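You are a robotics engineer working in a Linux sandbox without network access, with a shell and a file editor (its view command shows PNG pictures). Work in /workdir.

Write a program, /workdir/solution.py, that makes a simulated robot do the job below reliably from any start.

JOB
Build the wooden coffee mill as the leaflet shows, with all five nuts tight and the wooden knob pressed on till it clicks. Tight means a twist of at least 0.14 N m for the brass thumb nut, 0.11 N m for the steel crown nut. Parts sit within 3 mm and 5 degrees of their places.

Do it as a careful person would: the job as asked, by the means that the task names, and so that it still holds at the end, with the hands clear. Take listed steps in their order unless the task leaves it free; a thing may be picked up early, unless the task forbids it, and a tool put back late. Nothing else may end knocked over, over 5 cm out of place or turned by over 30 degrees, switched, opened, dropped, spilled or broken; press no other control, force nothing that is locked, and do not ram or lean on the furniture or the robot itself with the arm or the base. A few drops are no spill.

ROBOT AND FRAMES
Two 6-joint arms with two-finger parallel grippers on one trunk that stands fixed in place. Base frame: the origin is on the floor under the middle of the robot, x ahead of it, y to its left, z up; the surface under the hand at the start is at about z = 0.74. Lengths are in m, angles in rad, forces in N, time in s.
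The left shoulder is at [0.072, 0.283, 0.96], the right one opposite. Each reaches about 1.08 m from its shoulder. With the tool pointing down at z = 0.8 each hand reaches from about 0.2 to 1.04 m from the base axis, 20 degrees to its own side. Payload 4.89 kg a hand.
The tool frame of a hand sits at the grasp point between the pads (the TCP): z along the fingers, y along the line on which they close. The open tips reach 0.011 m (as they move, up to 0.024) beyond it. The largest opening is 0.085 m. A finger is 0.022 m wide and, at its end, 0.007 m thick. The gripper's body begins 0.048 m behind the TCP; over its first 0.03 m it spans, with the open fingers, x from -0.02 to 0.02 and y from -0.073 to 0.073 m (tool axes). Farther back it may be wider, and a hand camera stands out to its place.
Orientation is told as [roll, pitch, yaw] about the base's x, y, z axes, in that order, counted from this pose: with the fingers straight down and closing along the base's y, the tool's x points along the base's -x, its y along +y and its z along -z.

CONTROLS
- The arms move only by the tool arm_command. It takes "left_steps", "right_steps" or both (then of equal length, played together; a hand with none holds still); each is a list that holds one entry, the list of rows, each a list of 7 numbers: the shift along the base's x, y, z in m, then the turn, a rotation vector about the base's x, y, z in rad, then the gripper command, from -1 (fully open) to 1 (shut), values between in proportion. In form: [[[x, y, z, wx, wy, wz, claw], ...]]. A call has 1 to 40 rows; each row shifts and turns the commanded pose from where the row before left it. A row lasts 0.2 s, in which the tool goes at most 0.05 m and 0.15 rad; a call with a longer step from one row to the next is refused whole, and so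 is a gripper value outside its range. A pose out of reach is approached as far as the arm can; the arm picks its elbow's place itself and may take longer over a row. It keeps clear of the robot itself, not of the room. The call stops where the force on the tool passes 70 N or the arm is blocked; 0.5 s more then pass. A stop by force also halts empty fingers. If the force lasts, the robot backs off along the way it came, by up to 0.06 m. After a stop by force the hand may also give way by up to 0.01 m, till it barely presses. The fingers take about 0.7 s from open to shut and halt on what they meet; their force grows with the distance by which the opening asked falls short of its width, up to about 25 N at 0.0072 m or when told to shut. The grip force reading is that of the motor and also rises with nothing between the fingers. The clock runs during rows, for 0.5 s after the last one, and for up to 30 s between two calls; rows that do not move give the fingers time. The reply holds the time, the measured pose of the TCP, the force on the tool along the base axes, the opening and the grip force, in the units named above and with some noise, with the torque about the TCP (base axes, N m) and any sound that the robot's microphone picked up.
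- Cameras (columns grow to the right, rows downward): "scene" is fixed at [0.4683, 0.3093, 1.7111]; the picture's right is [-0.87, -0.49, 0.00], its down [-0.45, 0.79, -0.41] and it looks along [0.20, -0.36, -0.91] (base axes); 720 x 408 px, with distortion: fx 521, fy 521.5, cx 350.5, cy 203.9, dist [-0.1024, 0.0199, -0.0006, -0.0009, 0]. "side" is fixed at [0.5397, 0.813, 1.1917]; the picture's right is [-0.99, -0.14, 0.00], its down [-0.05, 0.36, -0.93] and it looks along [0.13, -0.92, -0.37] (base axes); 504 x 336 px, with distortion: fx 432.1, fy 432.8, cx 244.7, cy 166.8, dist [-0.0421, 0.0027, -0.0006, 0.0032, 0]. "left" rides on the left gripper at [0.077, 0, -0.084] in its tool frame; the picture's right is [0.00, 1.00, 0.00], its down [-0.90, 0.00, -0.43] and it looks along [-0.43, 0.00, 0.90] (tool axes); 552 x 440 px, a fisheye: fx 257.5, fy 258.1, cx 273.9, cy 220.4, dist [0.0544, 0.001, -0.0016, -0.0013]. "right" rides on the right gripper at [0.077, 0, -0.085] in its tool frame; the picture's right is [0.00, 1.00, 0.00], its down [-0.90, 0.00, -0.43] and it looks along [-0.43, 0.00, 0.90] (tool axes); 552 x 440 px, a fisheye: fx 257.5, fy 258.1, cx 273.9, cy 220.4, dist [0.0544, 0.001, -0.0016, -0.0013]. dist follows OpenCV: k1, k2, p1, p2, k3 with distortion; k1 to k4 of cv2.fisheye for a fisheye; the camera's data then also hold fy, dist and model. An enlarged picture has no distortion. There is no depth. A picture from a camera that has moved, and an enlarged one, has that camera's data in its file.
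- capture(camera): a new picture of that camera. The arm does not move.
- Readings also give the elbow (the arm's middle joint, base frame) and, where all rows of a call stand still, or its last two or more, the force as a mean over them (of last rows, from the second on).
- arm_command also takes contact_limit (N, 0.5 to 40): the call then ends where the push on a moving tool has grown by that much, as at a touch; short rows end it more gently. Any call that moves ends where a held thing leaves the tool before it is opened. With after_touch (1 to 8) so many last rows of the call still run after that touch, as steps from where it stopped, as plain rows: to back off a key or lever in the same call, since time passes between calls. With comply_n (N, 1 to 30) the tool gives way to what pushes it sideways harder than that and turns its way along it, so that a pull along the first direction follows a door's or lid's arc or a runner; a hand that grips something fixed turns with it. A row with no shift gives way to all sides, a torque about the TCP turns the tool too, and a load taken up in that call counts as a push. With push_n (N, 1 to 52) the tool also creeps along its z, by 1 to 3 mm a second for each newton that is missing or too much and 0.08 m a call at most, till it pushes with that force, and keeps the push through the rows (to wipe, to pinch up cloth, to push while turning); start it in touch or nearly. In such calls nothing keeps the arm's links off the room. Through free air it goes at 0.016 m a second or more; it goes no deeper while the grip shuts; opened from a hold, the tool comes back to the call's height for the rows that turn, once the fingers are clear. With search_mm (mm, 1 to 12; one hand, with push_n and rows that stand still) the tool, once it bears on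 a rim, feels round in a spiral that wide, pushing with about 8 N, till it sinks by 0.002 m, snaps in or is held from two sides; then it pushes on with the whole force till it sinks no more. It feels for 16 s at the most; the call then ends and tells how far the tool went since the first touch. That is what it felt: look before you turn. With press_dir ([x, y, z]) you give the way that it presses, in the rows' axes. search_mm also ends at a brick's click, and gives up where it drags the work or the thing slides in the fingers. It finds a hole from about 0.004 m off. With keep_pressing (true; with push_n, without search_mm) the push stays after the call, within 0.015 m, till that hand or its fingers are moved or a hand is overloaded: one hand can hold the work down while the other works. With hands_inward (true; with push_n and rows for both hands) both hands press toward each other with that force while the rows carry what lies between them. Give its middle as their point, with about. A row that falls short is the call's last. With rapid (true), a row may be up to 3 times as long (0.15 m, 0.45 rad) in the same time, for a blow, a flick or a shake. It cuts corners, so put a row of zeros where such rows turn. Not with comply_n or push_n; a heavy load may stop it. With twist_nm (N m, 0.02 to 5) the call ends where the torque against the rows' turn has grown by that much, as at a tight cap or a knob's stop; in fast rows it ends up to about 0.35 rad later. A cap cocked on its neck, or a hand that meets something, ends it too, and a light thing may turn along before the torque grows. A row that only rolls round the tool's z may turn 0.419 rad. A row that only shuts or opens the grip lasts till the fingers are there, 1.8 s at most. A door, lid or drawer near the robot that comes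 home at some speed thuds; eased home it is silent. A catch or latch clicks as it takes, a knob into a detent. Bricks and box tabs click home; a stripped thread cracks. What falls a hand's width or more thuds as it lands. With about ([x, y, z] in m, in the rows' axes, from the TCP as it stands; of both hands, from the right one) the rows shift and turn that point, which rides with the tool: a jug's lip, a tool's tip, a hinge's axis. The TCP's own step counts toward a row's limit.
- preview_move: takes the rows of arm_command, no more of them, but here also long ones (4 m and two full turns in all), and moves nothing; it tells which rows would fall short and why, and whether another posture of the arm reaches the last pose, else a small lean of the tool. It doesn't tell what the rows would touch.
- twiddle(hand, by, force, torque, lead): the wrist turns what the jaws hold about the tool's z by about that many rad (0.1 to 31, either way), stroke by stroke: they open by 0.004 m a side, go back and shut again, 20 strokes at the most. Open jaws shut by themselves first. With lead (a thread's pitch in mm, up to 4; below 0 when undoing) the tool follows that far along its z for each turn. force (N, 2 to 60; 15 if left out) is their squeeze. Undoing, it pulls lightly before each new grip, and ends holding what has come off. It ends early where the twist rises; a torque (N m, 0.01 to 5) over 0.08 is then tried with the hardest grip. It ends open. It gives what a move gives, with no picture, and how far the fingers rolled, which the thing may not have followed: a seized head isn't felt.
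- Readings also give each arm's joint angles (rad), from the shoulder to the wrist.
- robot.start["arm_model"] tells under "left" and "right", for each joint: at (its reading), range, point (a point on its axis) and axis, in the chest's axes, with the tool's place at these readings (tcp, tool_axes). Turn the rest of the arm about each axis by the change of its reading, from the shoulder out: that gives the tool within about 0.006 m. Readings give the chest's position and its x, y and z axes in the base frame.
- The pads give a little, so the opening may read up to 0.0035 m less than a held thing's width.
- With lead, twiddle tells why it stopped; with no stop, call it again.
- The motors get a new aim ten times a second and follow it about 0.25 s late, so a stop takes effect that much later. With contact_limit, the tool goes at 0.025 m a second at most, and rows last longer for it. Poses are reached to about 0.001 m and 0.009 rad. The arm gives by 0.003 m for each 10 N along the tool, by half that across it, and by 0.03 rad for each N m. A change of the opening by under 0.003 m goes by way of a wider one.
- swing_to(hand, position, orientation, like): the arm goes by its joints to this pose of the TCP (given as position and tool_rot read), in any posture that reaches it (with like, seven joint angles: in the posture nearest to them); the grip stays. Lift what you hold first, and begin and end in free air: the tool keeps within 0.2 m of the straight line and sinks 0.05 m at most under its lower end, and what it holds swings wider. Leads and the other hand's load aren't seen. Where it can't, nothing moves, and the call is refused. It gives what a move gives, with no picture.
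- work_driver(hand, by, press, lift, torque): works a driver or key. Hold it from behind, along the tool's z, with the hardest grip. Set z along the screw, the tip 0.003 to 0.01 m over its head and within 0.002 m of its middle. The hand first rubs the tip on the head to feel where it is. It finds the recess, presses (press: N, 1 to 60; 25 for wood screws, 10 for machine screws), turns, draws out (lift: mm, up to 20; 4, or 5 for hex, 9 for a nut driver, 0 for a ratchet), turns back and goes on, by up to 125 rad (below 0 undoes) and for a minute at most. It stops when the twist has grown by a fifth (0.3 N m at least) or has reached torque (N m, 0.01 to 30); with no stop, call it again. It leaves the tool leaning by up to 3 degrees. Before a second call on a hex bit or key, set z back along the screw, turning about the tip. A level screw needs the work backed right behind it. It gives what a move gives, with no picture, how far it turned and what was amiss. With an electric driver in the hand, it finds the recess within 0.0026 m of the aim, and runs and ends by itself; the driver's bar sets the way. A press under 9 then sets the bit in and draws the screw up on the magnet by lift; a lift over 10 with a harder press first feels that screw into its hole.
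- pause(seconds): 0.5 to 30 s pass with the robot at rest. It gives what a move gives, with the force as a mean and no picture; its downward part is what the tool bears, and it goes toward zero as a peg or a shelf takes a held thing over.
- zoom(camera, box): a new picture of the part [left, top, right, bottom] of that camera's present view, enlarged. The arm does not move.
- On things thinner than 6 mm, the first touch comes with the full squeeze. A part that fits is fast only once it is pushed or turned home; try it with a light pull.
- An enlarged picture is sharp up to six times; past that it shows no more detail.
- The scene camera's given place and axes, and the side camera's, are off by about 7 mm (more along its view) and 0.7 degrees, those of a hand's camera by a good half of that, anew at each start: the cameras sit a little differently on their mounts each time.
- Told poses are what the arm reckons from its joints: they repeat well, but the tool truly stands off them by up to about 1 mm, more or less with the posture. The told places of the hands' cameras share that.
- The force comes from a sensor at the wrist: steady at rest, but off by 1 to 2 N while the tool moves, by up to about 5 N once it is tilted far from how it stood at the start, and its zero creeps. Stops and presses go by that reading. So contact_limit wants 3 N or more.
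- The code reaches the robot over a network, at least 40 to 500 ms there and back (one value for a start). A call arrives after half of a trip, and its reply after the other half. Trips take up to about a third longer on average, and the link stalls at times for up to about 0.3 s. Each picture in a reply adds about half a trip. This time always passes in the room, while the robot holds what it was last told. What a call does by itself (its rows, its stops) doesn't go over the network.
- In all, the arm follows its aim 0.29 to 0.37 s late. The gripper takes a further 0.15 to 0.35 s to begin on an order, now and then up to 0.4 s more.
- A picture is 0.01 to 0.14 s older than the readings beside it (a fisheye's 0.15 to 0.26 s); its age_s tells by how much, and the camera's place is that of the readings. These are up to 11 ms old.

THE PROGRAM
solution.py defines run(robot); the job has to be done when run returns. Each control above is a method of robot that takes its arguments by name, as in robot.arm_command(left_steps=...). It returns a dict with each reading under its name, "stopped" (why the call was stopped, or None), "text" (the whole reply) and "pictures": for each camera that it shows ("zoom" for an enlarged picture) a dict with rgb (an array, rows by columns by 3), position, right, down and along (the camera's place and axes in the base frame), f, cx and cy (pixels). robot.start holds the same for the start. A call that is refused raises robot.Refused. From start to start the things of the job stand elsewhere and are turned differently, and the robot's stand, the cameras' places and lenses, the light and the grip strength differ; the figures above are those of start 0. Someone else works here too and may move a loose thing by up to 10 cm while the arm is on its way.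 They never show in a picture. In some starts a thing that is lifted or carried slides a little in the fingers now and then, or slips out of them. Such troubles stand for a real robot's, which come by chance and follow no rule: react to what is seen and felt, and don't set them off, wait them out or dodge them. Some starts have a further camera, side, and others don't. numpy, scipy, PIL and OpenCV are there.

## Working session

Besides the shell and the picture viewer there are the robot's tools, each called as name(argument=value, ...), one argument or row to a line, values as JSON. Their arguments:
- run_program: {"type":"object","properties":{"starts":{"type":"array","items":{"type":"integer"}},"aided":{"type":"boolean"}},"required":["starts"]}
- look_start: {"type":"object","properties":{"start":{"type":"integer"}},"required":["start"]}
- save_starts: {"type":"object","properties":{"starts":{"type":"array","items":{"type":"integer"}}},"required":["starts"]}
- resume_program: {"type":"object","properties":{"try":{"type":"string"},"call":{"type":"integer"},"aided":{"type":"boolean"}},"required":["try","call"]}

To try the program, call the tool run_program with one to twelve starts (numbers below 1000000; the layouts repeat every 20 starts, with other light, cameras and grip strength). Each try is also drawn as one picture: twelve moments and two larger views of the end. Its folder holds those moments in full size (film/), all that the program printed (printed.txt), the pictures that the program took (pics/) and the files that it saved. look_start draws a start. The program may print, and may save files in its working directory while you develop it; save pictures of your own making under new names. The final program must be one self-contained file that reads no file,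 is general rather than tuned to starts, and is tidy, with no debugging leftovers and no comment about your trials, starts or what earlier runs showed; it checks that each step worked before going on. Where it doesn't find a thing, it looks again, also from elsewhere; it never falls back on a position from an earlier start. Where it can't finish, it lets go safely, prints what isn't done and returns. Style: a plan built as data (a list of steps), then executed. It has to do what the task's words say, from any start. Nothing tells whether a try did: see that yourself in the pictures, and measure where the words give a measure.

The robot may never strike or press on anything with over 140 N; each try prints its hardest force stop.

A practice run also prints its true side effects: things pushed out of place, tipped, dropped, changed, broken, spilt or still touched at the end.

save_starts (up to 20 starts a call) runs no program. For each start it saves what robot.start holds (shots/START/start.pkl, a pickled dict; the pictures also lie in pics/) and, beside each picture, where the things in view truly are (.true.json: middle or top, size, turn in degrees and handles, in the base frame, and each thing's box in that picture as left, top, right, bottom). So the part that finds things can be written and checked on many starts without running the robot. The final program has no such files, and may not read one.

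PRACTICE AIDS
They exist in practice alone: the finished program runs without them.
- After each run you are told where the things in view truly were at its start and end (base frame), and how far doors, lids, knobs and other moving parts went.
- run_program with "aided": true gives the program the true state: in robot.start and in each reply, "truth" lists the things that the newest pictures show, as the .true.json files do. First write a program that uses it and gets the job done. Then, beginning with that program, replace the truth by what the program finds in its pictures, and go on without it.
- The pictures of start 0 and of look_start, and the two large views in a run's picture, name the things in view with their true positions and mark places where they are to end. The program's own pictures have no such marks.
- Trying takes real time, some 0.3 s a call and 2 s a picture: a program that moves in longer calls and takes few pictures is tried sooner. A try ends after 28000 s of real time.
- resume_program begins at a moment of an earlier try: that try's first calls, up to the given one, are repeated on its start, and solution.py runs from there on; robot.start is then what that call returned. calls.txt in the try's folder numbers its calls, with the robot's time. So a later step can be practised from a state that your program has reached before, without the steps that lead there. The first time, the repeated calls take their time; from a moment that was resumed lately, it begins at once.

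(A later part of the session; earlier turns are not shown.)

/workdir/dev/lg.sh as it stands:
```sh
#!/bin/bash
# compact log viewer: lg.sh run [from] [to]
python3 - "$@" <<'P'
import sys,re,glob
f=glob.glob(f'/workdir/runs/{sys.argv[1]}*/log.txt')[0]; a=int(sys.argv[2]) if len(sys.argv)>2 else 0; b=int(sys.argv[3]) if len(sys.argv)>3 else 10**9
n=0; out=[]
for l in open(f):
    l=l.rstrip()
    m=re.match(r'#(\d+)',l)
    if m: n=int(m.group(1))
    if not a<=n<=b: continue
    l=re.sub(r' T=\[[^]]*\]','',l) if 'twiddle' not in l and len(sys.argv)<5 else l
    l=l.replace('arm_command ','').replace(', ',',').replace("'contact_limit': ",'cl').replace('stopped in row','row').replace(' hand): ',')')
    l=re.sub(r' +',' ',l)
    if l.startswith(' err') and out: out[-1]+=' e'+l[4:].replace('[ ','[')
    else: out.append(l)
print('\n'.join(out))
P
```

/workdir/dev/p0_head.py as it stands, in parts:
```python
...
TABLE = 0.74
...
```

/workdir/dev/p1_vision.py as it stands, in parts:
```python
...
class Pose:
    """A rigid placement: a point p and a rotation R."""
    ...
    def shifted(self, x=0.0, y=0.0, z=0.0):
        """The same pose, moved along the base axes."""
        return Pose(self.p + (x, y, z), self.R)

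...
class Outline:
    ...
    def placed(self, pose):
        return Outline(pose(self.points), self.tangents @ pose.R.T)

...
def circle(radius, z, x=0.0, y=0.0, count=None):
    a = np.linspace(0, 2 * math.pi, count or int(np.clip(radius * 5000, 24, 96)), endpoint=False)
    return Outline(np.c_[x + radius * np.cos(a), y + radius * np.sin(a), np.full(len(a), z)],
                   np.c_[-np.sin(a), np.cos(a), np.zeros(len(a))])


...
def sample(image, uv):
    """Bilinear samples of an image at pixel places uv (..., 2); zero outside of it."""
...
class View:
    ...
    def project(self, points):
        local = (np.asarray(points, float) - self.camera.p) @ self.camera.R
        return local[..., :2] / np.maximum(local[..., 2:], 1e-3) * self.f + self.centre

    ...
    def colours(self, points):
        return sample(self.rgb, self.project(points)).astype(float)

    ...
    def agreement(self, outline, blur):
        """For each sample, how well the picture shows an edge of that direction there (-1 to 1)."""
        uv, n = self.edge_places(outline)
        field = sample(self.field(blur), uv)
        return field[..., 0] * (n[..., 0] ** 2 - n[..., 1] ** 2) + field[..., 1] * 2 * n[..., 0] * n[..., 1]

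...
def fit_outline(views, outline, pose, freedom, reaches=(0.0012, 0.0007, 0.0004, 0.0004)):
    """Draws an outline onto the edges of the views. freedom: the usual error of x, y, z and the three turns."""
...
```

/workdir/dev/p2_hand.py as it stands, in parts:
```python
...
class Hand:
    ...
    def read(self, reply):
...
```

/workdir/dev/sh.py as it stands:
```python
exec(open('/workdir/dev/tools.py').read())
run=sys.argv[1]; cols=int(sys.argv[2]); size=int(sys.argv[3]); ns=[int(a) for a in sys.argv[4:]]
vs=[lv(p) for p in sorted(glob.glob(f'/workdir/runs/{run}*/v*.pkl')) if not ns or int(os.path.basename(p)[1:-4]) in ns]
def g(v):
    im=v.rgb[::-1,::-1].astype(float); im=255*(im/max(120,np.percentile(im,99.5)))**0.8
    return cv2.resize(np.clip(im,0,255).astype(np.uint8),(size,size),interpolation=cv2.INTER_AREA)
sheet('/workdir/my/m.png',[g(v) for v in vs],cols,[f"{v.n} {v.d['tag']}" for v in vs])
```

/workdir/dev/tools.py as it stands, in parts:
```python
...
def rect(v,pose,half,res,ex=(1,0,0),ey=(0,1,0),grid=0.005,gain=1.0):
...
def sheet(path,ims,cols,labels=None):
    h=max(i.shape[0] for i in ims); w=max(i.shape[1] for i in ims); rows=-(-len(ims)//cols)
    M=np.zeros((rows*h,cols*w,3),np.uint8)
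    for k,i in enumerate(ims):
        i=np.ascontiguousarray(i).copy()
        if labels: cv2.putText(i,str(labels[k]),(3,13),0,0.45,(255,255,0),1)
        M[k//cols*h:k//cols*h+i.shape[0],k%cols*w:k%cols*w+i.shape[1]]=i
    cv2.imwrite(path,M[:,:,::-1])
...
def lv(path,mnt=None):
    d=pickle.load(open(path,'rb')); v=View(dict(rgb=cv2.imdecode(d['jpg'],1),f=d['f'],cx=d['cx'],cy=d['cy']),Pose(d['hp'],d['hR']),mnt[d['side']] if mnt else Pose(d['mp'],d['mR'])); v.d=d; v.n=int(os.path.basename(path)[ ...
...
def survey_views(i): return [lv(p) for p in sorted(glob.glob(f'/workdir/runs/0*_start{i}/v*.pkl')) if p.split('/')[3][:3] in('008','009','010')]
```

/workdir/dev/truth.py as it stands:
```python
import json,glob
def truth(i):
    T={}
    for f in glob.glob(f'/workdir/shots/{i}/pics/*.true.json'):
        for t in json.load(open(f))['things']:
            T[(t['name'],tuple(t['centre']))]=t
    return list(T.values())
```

```bash
cd /workdir && dev/lg.sh 020 0 9999 T | sed 's/ e \[.*//' | cut -c1-340; python3 dev/sh.py 020 6 230
```

```text
#508 press t=879.3 (4.9s) left p=[0.7065,0.073,0.9417] r=[0.007,0.0,0.002] F=[-0.7,2.08,2.63] T=[-0.12,-0.03,0.0] w=0.0255 g=25.2
 truth burr spindle [0.713,0.008,0.871] -88.0 1 [0.816,0.926]
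 truth copper bean hopper [0.712,0.008,0.854] 94.0 0 [0.834,0.874]
 truth mill crank arm [0.71,0.04,0.914] 95.0 4 [0.898,0.929]
#510 press t=881.0 (6.7s) left p=[0.7064,0.0726,0.9411] r=[0.002,0.0,0.002] F=[-0.73,1.75,3.8] T=[-0.33,-0.09,0.0] w=0.0255 g=24.2 heard: snap
 truth burr spindle [0.713,0.008,0.871] -88.0 1 [0.816,0.925]
 truth copper bean hopper [0.712,0.008,0.854] 94.0 0 [0.834,0.874]
 truth mill crank arm [0.71,0.04,0.914] 95.0 3 [0.899,0.929]
#512 press t=882.7 (5.0s) left p=[0.7065,0.0724,0.941] r=[0.0,0.0,0.002] F=[-0.56,1.6,5.04] T=[-0.36,-0.05,-0.02] w=0.0255 g=24.4
 truth burr spindle [0.713,0.008,0.871] -88.0 1 [0.816,0.925]
 truth copper bean hopper [0.712,0.008,0.854] 94.0 0 [0.834,0.874]
 truth mill crank arm [0.71,0.04,0.914] 95.0 3 [0.898,0.929]
#514 press t=884.4 (6.9s) left p=[0.7067,0.0725,0.9401] r=[0.002,0.0,0.002] F=[-0.75,2.36,6.42] T=[-0.29,-0.05,-0.03] w=0.026 g=24.7
 truth burr spindle [0.713,0.008,0.871] -88.0 1 [0.816,0.925]
 truth copper bean hopper [0.712,0.008,0.854] 94.0 0 [0.834,0.874]
 truth mill crank arm [0.71,0.04,0.913] 95.0 4 [0.898,0.929]
#516 press t=886.1 (5.1s) left p=[0.7069,0.0727,0.9396] r=[0.0,-0.002,0.002] F=[-1.07,2.96,7.84] T=[-0.33,-0.05,-0.04] w=0.026 g=24.6
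 truth burr spindle [0.713,0.008,0.871] -87.0 1 [0.816,0.925]
 truth copper bean hopper [0.712,0.008,0.854] 94.0 0 [0.834,0.874]
 truth mill crank arm [0.71,0.04,0.913] 95.0 4 [0.897,0.929]
#518 press t=887.8 (6.2s) left p=[0.7068,0.073,0.939] r=[0.0,-0.003,0.002] F=[-0.18,3.99,9.85] T=[-0.32,0.0,-0.01] w=0.026 g=25.1
 truth burr spindle [0.713,0.008,0.871] -87.0 1 [0.816,0.925]
 truth copper bean hopper [0.712,0.008,0.854] 94.0 0 [0.834,0.874]
 truth mill crank arm [0.71,0.04,0.913] 95.0 5 [0.897,0.929]
#520 press t=889.5 (5.2s) left p=[0.7067,0.0731,0.9387] r=[0.0,-0.003,0.004] F=[-0.13,4.46,10.36] T=[-0.38,-0.02,0.0] w=0.026 g=25.0
 truth burr spindle [0.713,0.008,0.871] -87.0 1 [0.816,0.925]
 truth copper bean hopper [0.712,0.008,0.854] 94.0 0 [0.834,0.874]
 truth mill crank arm [0.71,0.04,0.913] 95.0 5 [0.896,0.929]
#522 press t=891.2 (4.6s) left p=[0.707,0.074,0.9378] r=[0.0,-0.002,0.0] F=[-1.38,4.56,11.11] T=[-0.38,0.0,-0.04] w=0.026 g=25.4
 truth burr spindle [0.713,0.008,0.871] -86.0 1 [0.816,0.926]
 truth copper bean hopper [0.713,0.008,0.854] 94.0 0 [0.834,0.874]
 truth mill crank arm [0.71,0.041,0.912] 95.0 6 [0.896,0.929]
#524 press t=893.0 (4.4s) left p=[0.7072,0.0737,0.9376] r=[0.002,-0.002,0.002] F=[-1.35,6.18,12.5] T=[-0.4,0.02,-0.04] w=0.026 g=24.5
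 truth burr spindle [0.713,0.008,0.871] -86.0 1 [0.816,0.926]
 truth copper bean hopper [0.713,0.008,0.854] 94.0 0 [0.834,0.874]
 truth mill crank arm [0.71,0.041,0.912] 95.0 6 [0.895,0.929]
#526 press t=894.6 (4.7s) left p=[0.7075,0.074,0.9369] r=[0.002,-0.003,0.0] F=[-1.41,6.49,14.27] T=[-0.32,0.04,-0.05] w=0.026 g=24.9
 truth burr spindle [0.713,0.008,0.871] -86.0 2 [0.816,0.926]
 truth copper bean hopper [0.713,0.008,0.854] 94.0 0 [0.834,0.874]
 truth mill crank arm [0.71,0.041,0.912] 95.0 6 [0.895,0.929]
#528 press t=896.4 (4.8s) left p=[0.7074,0.074,0.9364] r=[0.004,-0.005,0.002] F=[-0.9,7.89,15.96] T=[-0.32,-0.01,0.0] w=0.026 g=24.9
 truth burr spindle [0.713,0.008,0.871] -86.0 2 [0.816,0.926]
 truth copper bean hopper [0.713,0.008,0.854] 94.0 0 [0.834,0.874]
 truth mill crank arm [0.71,0.041,0.912] 95.0 7 [0.894,0.93]
#530 press t=898.0 (4.3s) left p=[0.7072,0.0741,0.9356] r=[0.004,-0.005,0.004] F=[-0.62,8.36,16.74] T=[-0.33,0.0,-0.01] w=0.026 g=25.4
 truth burr spindle [0.713,0.008,0.871] -86.0 2 [0.816,0.926]
 truth copper bean hopper [0.713,0.008,0.854] 94.0 0 [0.834,0.874]
 truth mill crank arm [0.71,0.041,0.912] 95.0 7 [0.893,0.93]
#532 press t=899.8 (5.0s) left p=[0.7075,0.0746,0.9347] r=[0.005,-0.005,0.004] F=[-0.98,8.53,17.57] T=[-0.2,0.03,-0.01] w=0.026 g=24.8
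 truth burr spindle [0.713,0.008,0.871] -86.0 2 [0.816,0.926]
 truth copper bean hopper [0.713,0.008,0.854] 94.0 0 [0.834,0.874]
 truth mill crank arm [0.71,0.041,0.911] 95.0 8 [0.893,0.93]
#534 press t=901.5 (4.6s) left p=[0.7071,0.0748,0.9339] r=[0.004,-0.005,0.004] F=[-0.84,8.24,17.92] T=[-0.27,0.03,-0.01] w=0.026 g=25.0
 truth burr spindle [0.713,0.008,0.871] -86.0 2 [0.816,0.926]
 truth copper bean hopper [0.713,0.008,0.854] 94.0 0 [0.834,0.874]
 truth mill crank arm [0.71,0.042,0.911] 95.0 8 [0.893,0.93]
#536 press t=903.1 (5.2s) left p=[0.7079,0.0747,0.9327] r=[0.004,-0.005,0.002] F=[-1.23,9.59,18.92] T=[-0.29,0.05,-0.04] w=0.026 g=25.1
 truth burr spindle [0.713,0.008,0.871] -86.0 2 [0.816,0.926]
 truth copper bean hopper [0.713,0.007,0.854] 94.0 0 [0.834,0.874]
 truth mill crank arm [0.71,0.041,0.911] 94.0 8 [0.892,0.93]
#538 press t=904.9 (6.4s) left p=[0.7077,0.075,0.9319] r=[0.004,-0.005,0.002] F=[-0.95,8.52,19.46] T=[-0.32,-0.05,-0.03] w=0.026 g=24.7
 truth burr spindle [0.713,0.008,0.871] -86.0 2 [0.816,0.926]
 truth copper bean hopper [0.713,0.007,0.854] 94.0 0 [0.834,0.874]
 truth mill crank arm [0.71,0.041,0.911] 94.0 8 [0.892,0.93]
 time: 904.9
left_position: [0.7077,0.075,0.9319]
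left_tool_rot: [0.004,-0.005,0.002]
left_contact_force: [-1.1,8.4,19.1]
left_mean force: [-0.95,8.52,19.46]
left_torque: [-0.32,-0.05,-0.03]
 ['stopped','text','time','left_position','left_tool_rot','left_contact_force','left_mean force','left_torque','left_opening','left_grasp_force','left_joint angles','left_elbow','right_position','right_tool_rot','right_contact_force','right_mean force','right_torque','right_opening','right_grasp_force','right_joint angles','right_elbow',"
#540 press t=908.1 (11.1s) left p=[0.7077,0.0746,0.9353] r=[0.002,-0.005,0.002] F=[0.11,1.03,0.81] T=[-0.2,0.02,-0.01] w=0.0335 g=0.0
#541 press t=909.7 (1.4s) left p=[0.7064,0.0723,0.973] r=[0.005,0.005,0.002] F=[0.0,1.1,0.6] T=[-0.18,0.02,-0.02] w=0.0335 g=0.1
 truth mill frame [0.714,0.008,0.794] 94.0 0 [0.74,0.848]
 truth burr spindle [0.713,0.007,0.871] -86.0 2 [0.816,0.926]
 truth copper bean hopper [0.713,0.007,0.854] 94.0 0 [0.834,0.874]
 truth mill crank arm [0.71,0.04,0.913] 94.0 4 [0.898,0.929]
```

View /workdir/my/m.png

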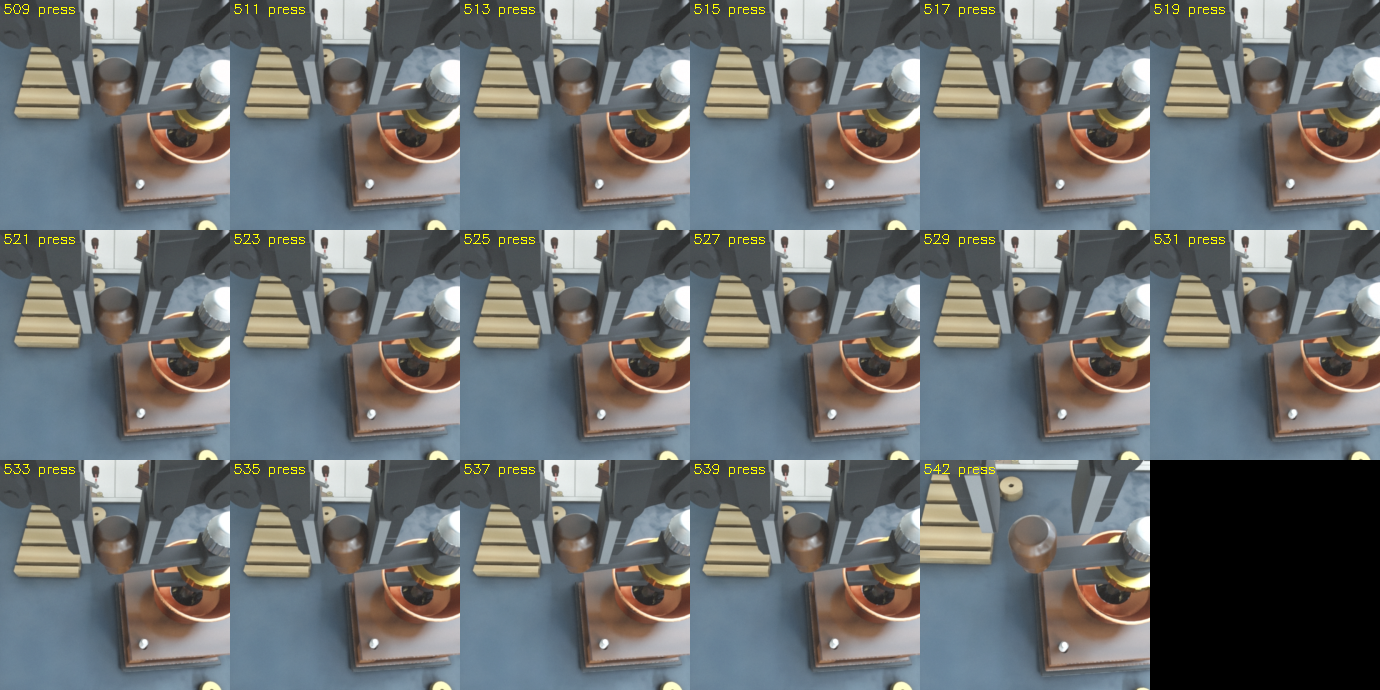

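```bash
cd /workdir && cat >> dev/tools.py <<'E'
def mosaic(views,area=(0.28,1.12,-0.52,0.40),step=0.002,z=TABLE):
    xs=np.arange(area[1],area[0],-step); ys=np.arange(area[3],area[2],-step)
    P=np.dstack([*np.meshgrid(xs,ys,indexing='ij'),np.full((len(xs),len(ys)),z)])
    out=np.zeros((*P.shape[:2],3)); W=np.full(P.shape[:2],1e-9)
    for v in views:
        uv=v.project(P); r,c=v.rgb.shape[:2]
        w=np.clip(np.minimum(np.minimum(uv[...,0],c-1-uv[...,0]),np.minimum(uv[...,1],r-1-uv[...,1])),0,None)**6
        out+=sample(cv2.GaussianBlur(v.rgb,(0,0),1),uv)*w[...,None]; W+=w
    return np.clip(out/W[...,None],0,255).astype(np.uint8)
E
cat > /tmp/a.py <<'E'
exec(open('/workdir/dev/tools.py').read())
ids=[int(a) for a in sys.argv[1:]]
def g(im): im=im.astype(float); return np.clip(255*(im/np.percentile(im,99.5))**0.7,0,255).astype(np.uint8)
sheet('/workdir/my/m.png',[g(mosaic(survey_views(i))) for i in ids],3,ids)
E
python3 /tmp/a.py 16 11 4 15 9 12 1 8 13
```

```text
(no output)
```

View /workdir/my/m.png

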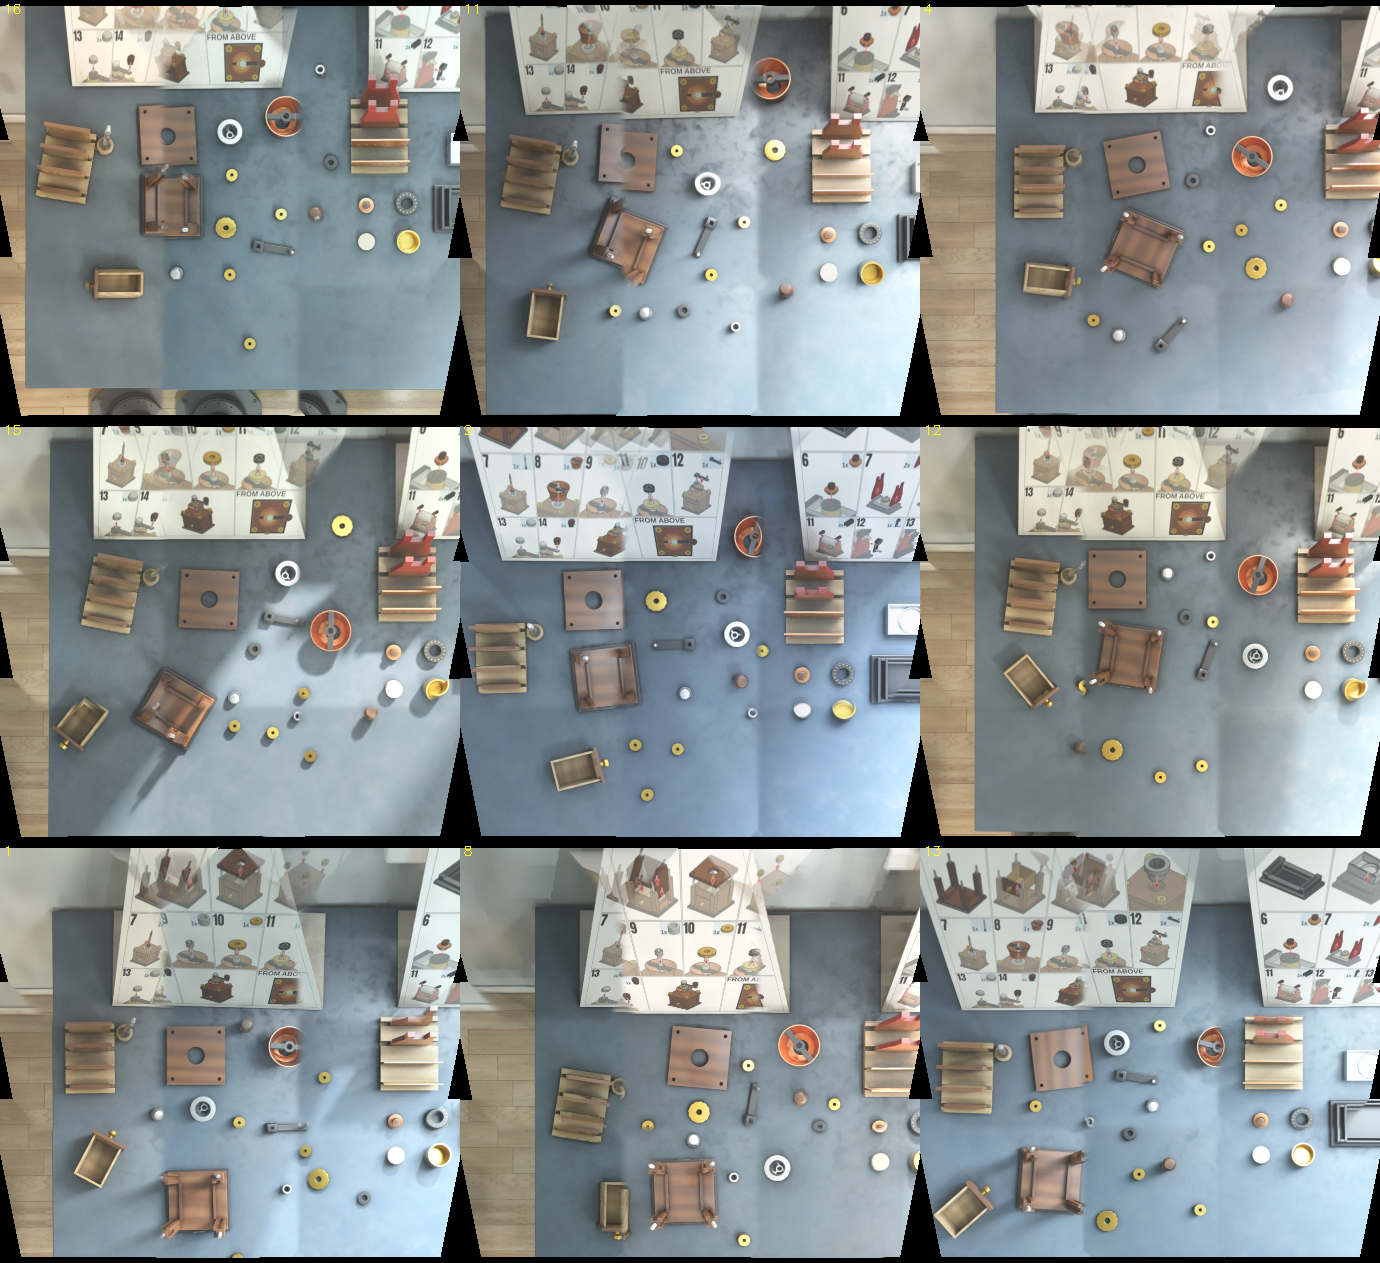

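```bash
cd /workdir && cat > /tmp/a.py <<'E'
exec(open('/workdir/dev/tools.py').read())
def V(run,n): return lv(glob.glob(f'/workdir/runs/{run}*/v{n:04d}.pkl')[0])
ims=[];lab=[]
def add(v,c,half,l,grid=0.005):
    im=rect(v,Pose(c),half,half/170,grid=grid); ims.append(im); lab.append(l)
def prof(v,c,rmax):
    r=np.arange(0.001,rmax,0.0001); a=np.linspace(0,6.28,90)
    P=np.array(c)+np.stack([r[:,None]*np.cos(a),r[:,None]*np.sin(a),0*r[:,None]*a],-1)
    I=np.log(v.colours(P)+25); g=np.linalg.norm(np.diff(I,axis=0),axis=2).mean(1)
    return [(round(r[k]*1000,1),round(g[k],2)) for k in range(2,len(g)-2) if g[k]==g[max(0,k-3):k+4].max() and g[k]>0.25*g.max()]
v=V('014',221); p=Pose([0.716,0.009,0.834])
g=np.arange(-0.004,0.004,0.0005)
O=circle(0.0165,0)
p=max((p.shifted(a,b) for a in g for b in g),key=lambda q:v.agreement(O.placed(q),2.0).mean()); p,s=fit_outline([v],O,p,(0.003,0.003,0,0,0,0)); print(p.p,s,prof(v,p.p,0.025)); add(v,p.p,0.025,'hole')
for run,n,c,h,l in (('016',258,[0.7136,0.0068,0.925],0.012,'tip'),('016',290,[0.7111,0.0078,0.925],0.012,'tip hopper'),('017',356,[0.7138,0.0083,0.925],0.012,'tip wheel'),('017',378,[0.7126,0.0099,0.914],0.012,'square'),('019',481,[0.7063,0.0728,0.929],0.012,'pin'),('017',392,[0.6783,-0.1224,0.748],0.016,'crown'),('019',471,[0.743,0.1301,0.767],0.016,'knob'),('016',237,[0.901,0.1042,0.86],0.02,'spindle cup'),('016',264,[0.859,-0.2104,0.778],0.045,'hopper'),('017',368,[0.5,-0.17,0.746],0.05,'crank'),('017',296,[0.5919,-0.2182,0.752],0.016,'spacer')):
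    v=V(run,n); add(v,c,h,l); print(l,prof(v,c,h))
sheet('/workdir/my/m.png',ims,4,lab)
E
python3 /tmp/a.py
```

```text
[0.7158 0.0094 0.834 ] 0.9980619757159053 [(np.float64(16.3), np.float64(0.38))]
tip [(np.float64(1.9), np.float64(0.07)), (np.float64(3.0), np.float64(0.21)), (np.float64(3.9), np.float64(0.13)), (np.float64(5.1), np.float64(0.17)), (np.float64(6.7), np.float64(0.08)), (np.float64(7.7), np.float64(0.22)), (np.float64(9.0), np.float64(0.07)), (np.float64(10.3), np.float64(0.11))]
tip hopper [(np.float64(2.1), np.float64(0.04)), (np.float64(3.1), np.float64(0.13)), (np.float64(3.9), np.float64(0.06)), (np.float64(5.0), np.float64(0.06)), (np.float64(6.2), np.float64(0.05)), (np.float64(7.7), np.float64(0.1)), (np.float64(8.5), np.float64(0.08)), (np.float64(10.2), np.float64(0.05))]
tip wheel [(np.float64(3.1), np.float64(0.22)), (np.float64(3.8), np.float64(0.15)), (np.float64(4.2), np.float64(0.14)), (np.float64(5.3), np.float64(0.12))]
square [(np.float64(1.2), np.float64(0.1)), (np.float64(2.2), np.float64(0.06)), (np.float64(3.3), np.float64(0.14)), (np.float64(4.0), np.float64(0.21)), (np.float64(5.2), np.float64(0.21)), (np.float64(6.8), np.float64(0.08)), (np.float64(10.9), np.float64(0.09))]
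pin [(np.float64(3.3), np.float64(0.2)), (np.float64(4.2), np.float64(0.06)), (np.float64(5.7), np.float64(0.06)), (np.float64(6.3), np.float64(0.06))]
crown [(np.float64(8.0), np.float64(0.04)), (np.float64(10.8), np.float64(0.11)), (np.float64(11.7), np.float64(0.05)), (np.float64(12.2), np.float64(0.06)), (np.float64(13.7), np.float64(0.07))]
knob [(np.float64(1.7), np.float64(0.02)), (np.float64(2.1), np.float64(0.02)), (np.float64(2.7), np.float64(0.02)), (np.float64(3.1), np.float64(0.02)), (np.float64(4.0), np.float64(0.02)), (np.float64(4.7), np.float64(0.02)), (np.float64(5.2), np.float64(0.02)), (np.float64(5.6), np.float64(0.02)), (np.float64(6.4), np.float64(0.02)), (np.float64(7.5), np.float64(0.02)), (np.float64(8.1), np.float64(0.02)), (np.float64(9.4), np.float64(0.05)), (np.float64(10.2), np.float64(0.06)), (np.float64(12.0), np.float64(0.05)), (np.float64(13.1), np.float64(0.04)), (np.float64(13.7), np.float64(0.05)), (np.float64(14.7), np.float64(0.02)), (np.float64(15.3), np.float64(0.02))]
spindle cup [(np.float64(1.9), np.float64(0.06)), (np.float64(2.3), np.float64(0.06)), (np.float64(2.9), np.float64(0.2)), (np.float64(4.2), np.float64(0.13)), (np.float64(5.2), np.float64(0.07)), (np.float64(7.2), np.float64(0.09)), (np.float64(7.8), np.float64(0.07)), (np.float64(11.0), np.float64(0.08)), (np.float64(19.1), np.float64(0.08))]
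hopper [(np.float64(5.1), np.float64(0.05)), (np.float64(10.1), np.float64(0.06)), (np.float64(12.8), np.float64(0.11)), (np.float64(24.2), np.float64(0.04)), (np.float64(35.2), np.float64(0.1)), (np.float64(35.8), np.float64(0.11)), (np.float64(37.8), np.float64(0.1))]
crank [(np.float64(2.0), np.float64(0.01)), (np.float64(2.9), np.float64(0.01)), (np.float64(3.9), np.float64(0.02)), (np.float64(5.8), np.float64(0.02)), (np.float64(6.7), np.float64(0.01)), (np.float64(7.6), np.float64(0.01)), (np.float64(8.4), np.float64(0.01)), (np.float64(9.4), np.float64(0.01)), (np.float64(9.8), np.float64(0.01)), (np.float64(10.4), np.float64(0.01)), (np.float64(12.4), np.float64(0.01)), (np.float64(12.9), np.float64(0.01)), (np.float64(14.0), np.float64(0.01)), (np.float64(14.6), np.float64(0.01)), (np.float64(15.7), np.float64(0.01)), (np.float64(16.3), np.float64(0.01)), (np.float64(17.5), np.float64(0.01)), (np.float64(18.1), np.float64(0.01)), (np.float64(20.3), np.float64(0.01)), (np.float64(20.9), np.float64(0.01)), (np.float64(21.3), np.float64(0.01)), (np.float64(21.9), np.float64(0.01)), (np.float64(22.7), np.float64(0.01)), (np.float64(23.5), np.float64(0.01)), (np.float64(24.8), np.float64(0.01)), (np.float64(26.5), np.float64(0.01)), (np.float64(28.1), np.float64(0.01)), (np.float64(28.5), np.float64(0.01)), (np.float64(29.0), np.float64(0.01)), (np.float64(29.6), np.float64(0.01)), (np.float64(30.0), np.float64(0.01)), (np.float64(31.1), np.float64(0.01)), (np.float64(31.5), np.float64(0.01)), (np.float64(32.1), np.float64(0.01)), (np.float64(33.0), np.float64(0.01)), (np.float64(33.9), np.float64(0.01)), (np.float64(34.7), np.float64(0.01)), (np.float64(35.8), np.float64(0.01)), (np.float64(36.6), np.float64(0.01)), (np.float64(37.0), np.float64(0.01)), (np.float64(38.0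), np.float64(0.01)), (np.float64(38.5), np.float64(0.01)), (np.float64(40.2), np.float64(0.01)), (np.float64(40.6), np.float64(0.01)), (np.float64(41.2), np.float64(0.01)), (np.float64(41.8), np.float64(0.01)), (np.float64(42.2), np.float64(0.01)), (np.float64(43.1), np.float64(0.01)), (np.float64(43.6), np.float64(0.0)), (np.float64(44.2), np.float64(0.01)), (np.float64(44.6), np.float64(0.01)), (np.float64(45.2), np.float64(0.01)), (np.float64(46.3), np.float64(0.01)), (np.float64(47.0), np.float64(0.01)), (np.float64(48.0), np.float64(0.01)), (np.float64(48.8), np.float64(0.01))]
spacer [(np.float64(5.1), np.float64(0.46)), (np.float64(8.9), np.float64(0.41))]
```

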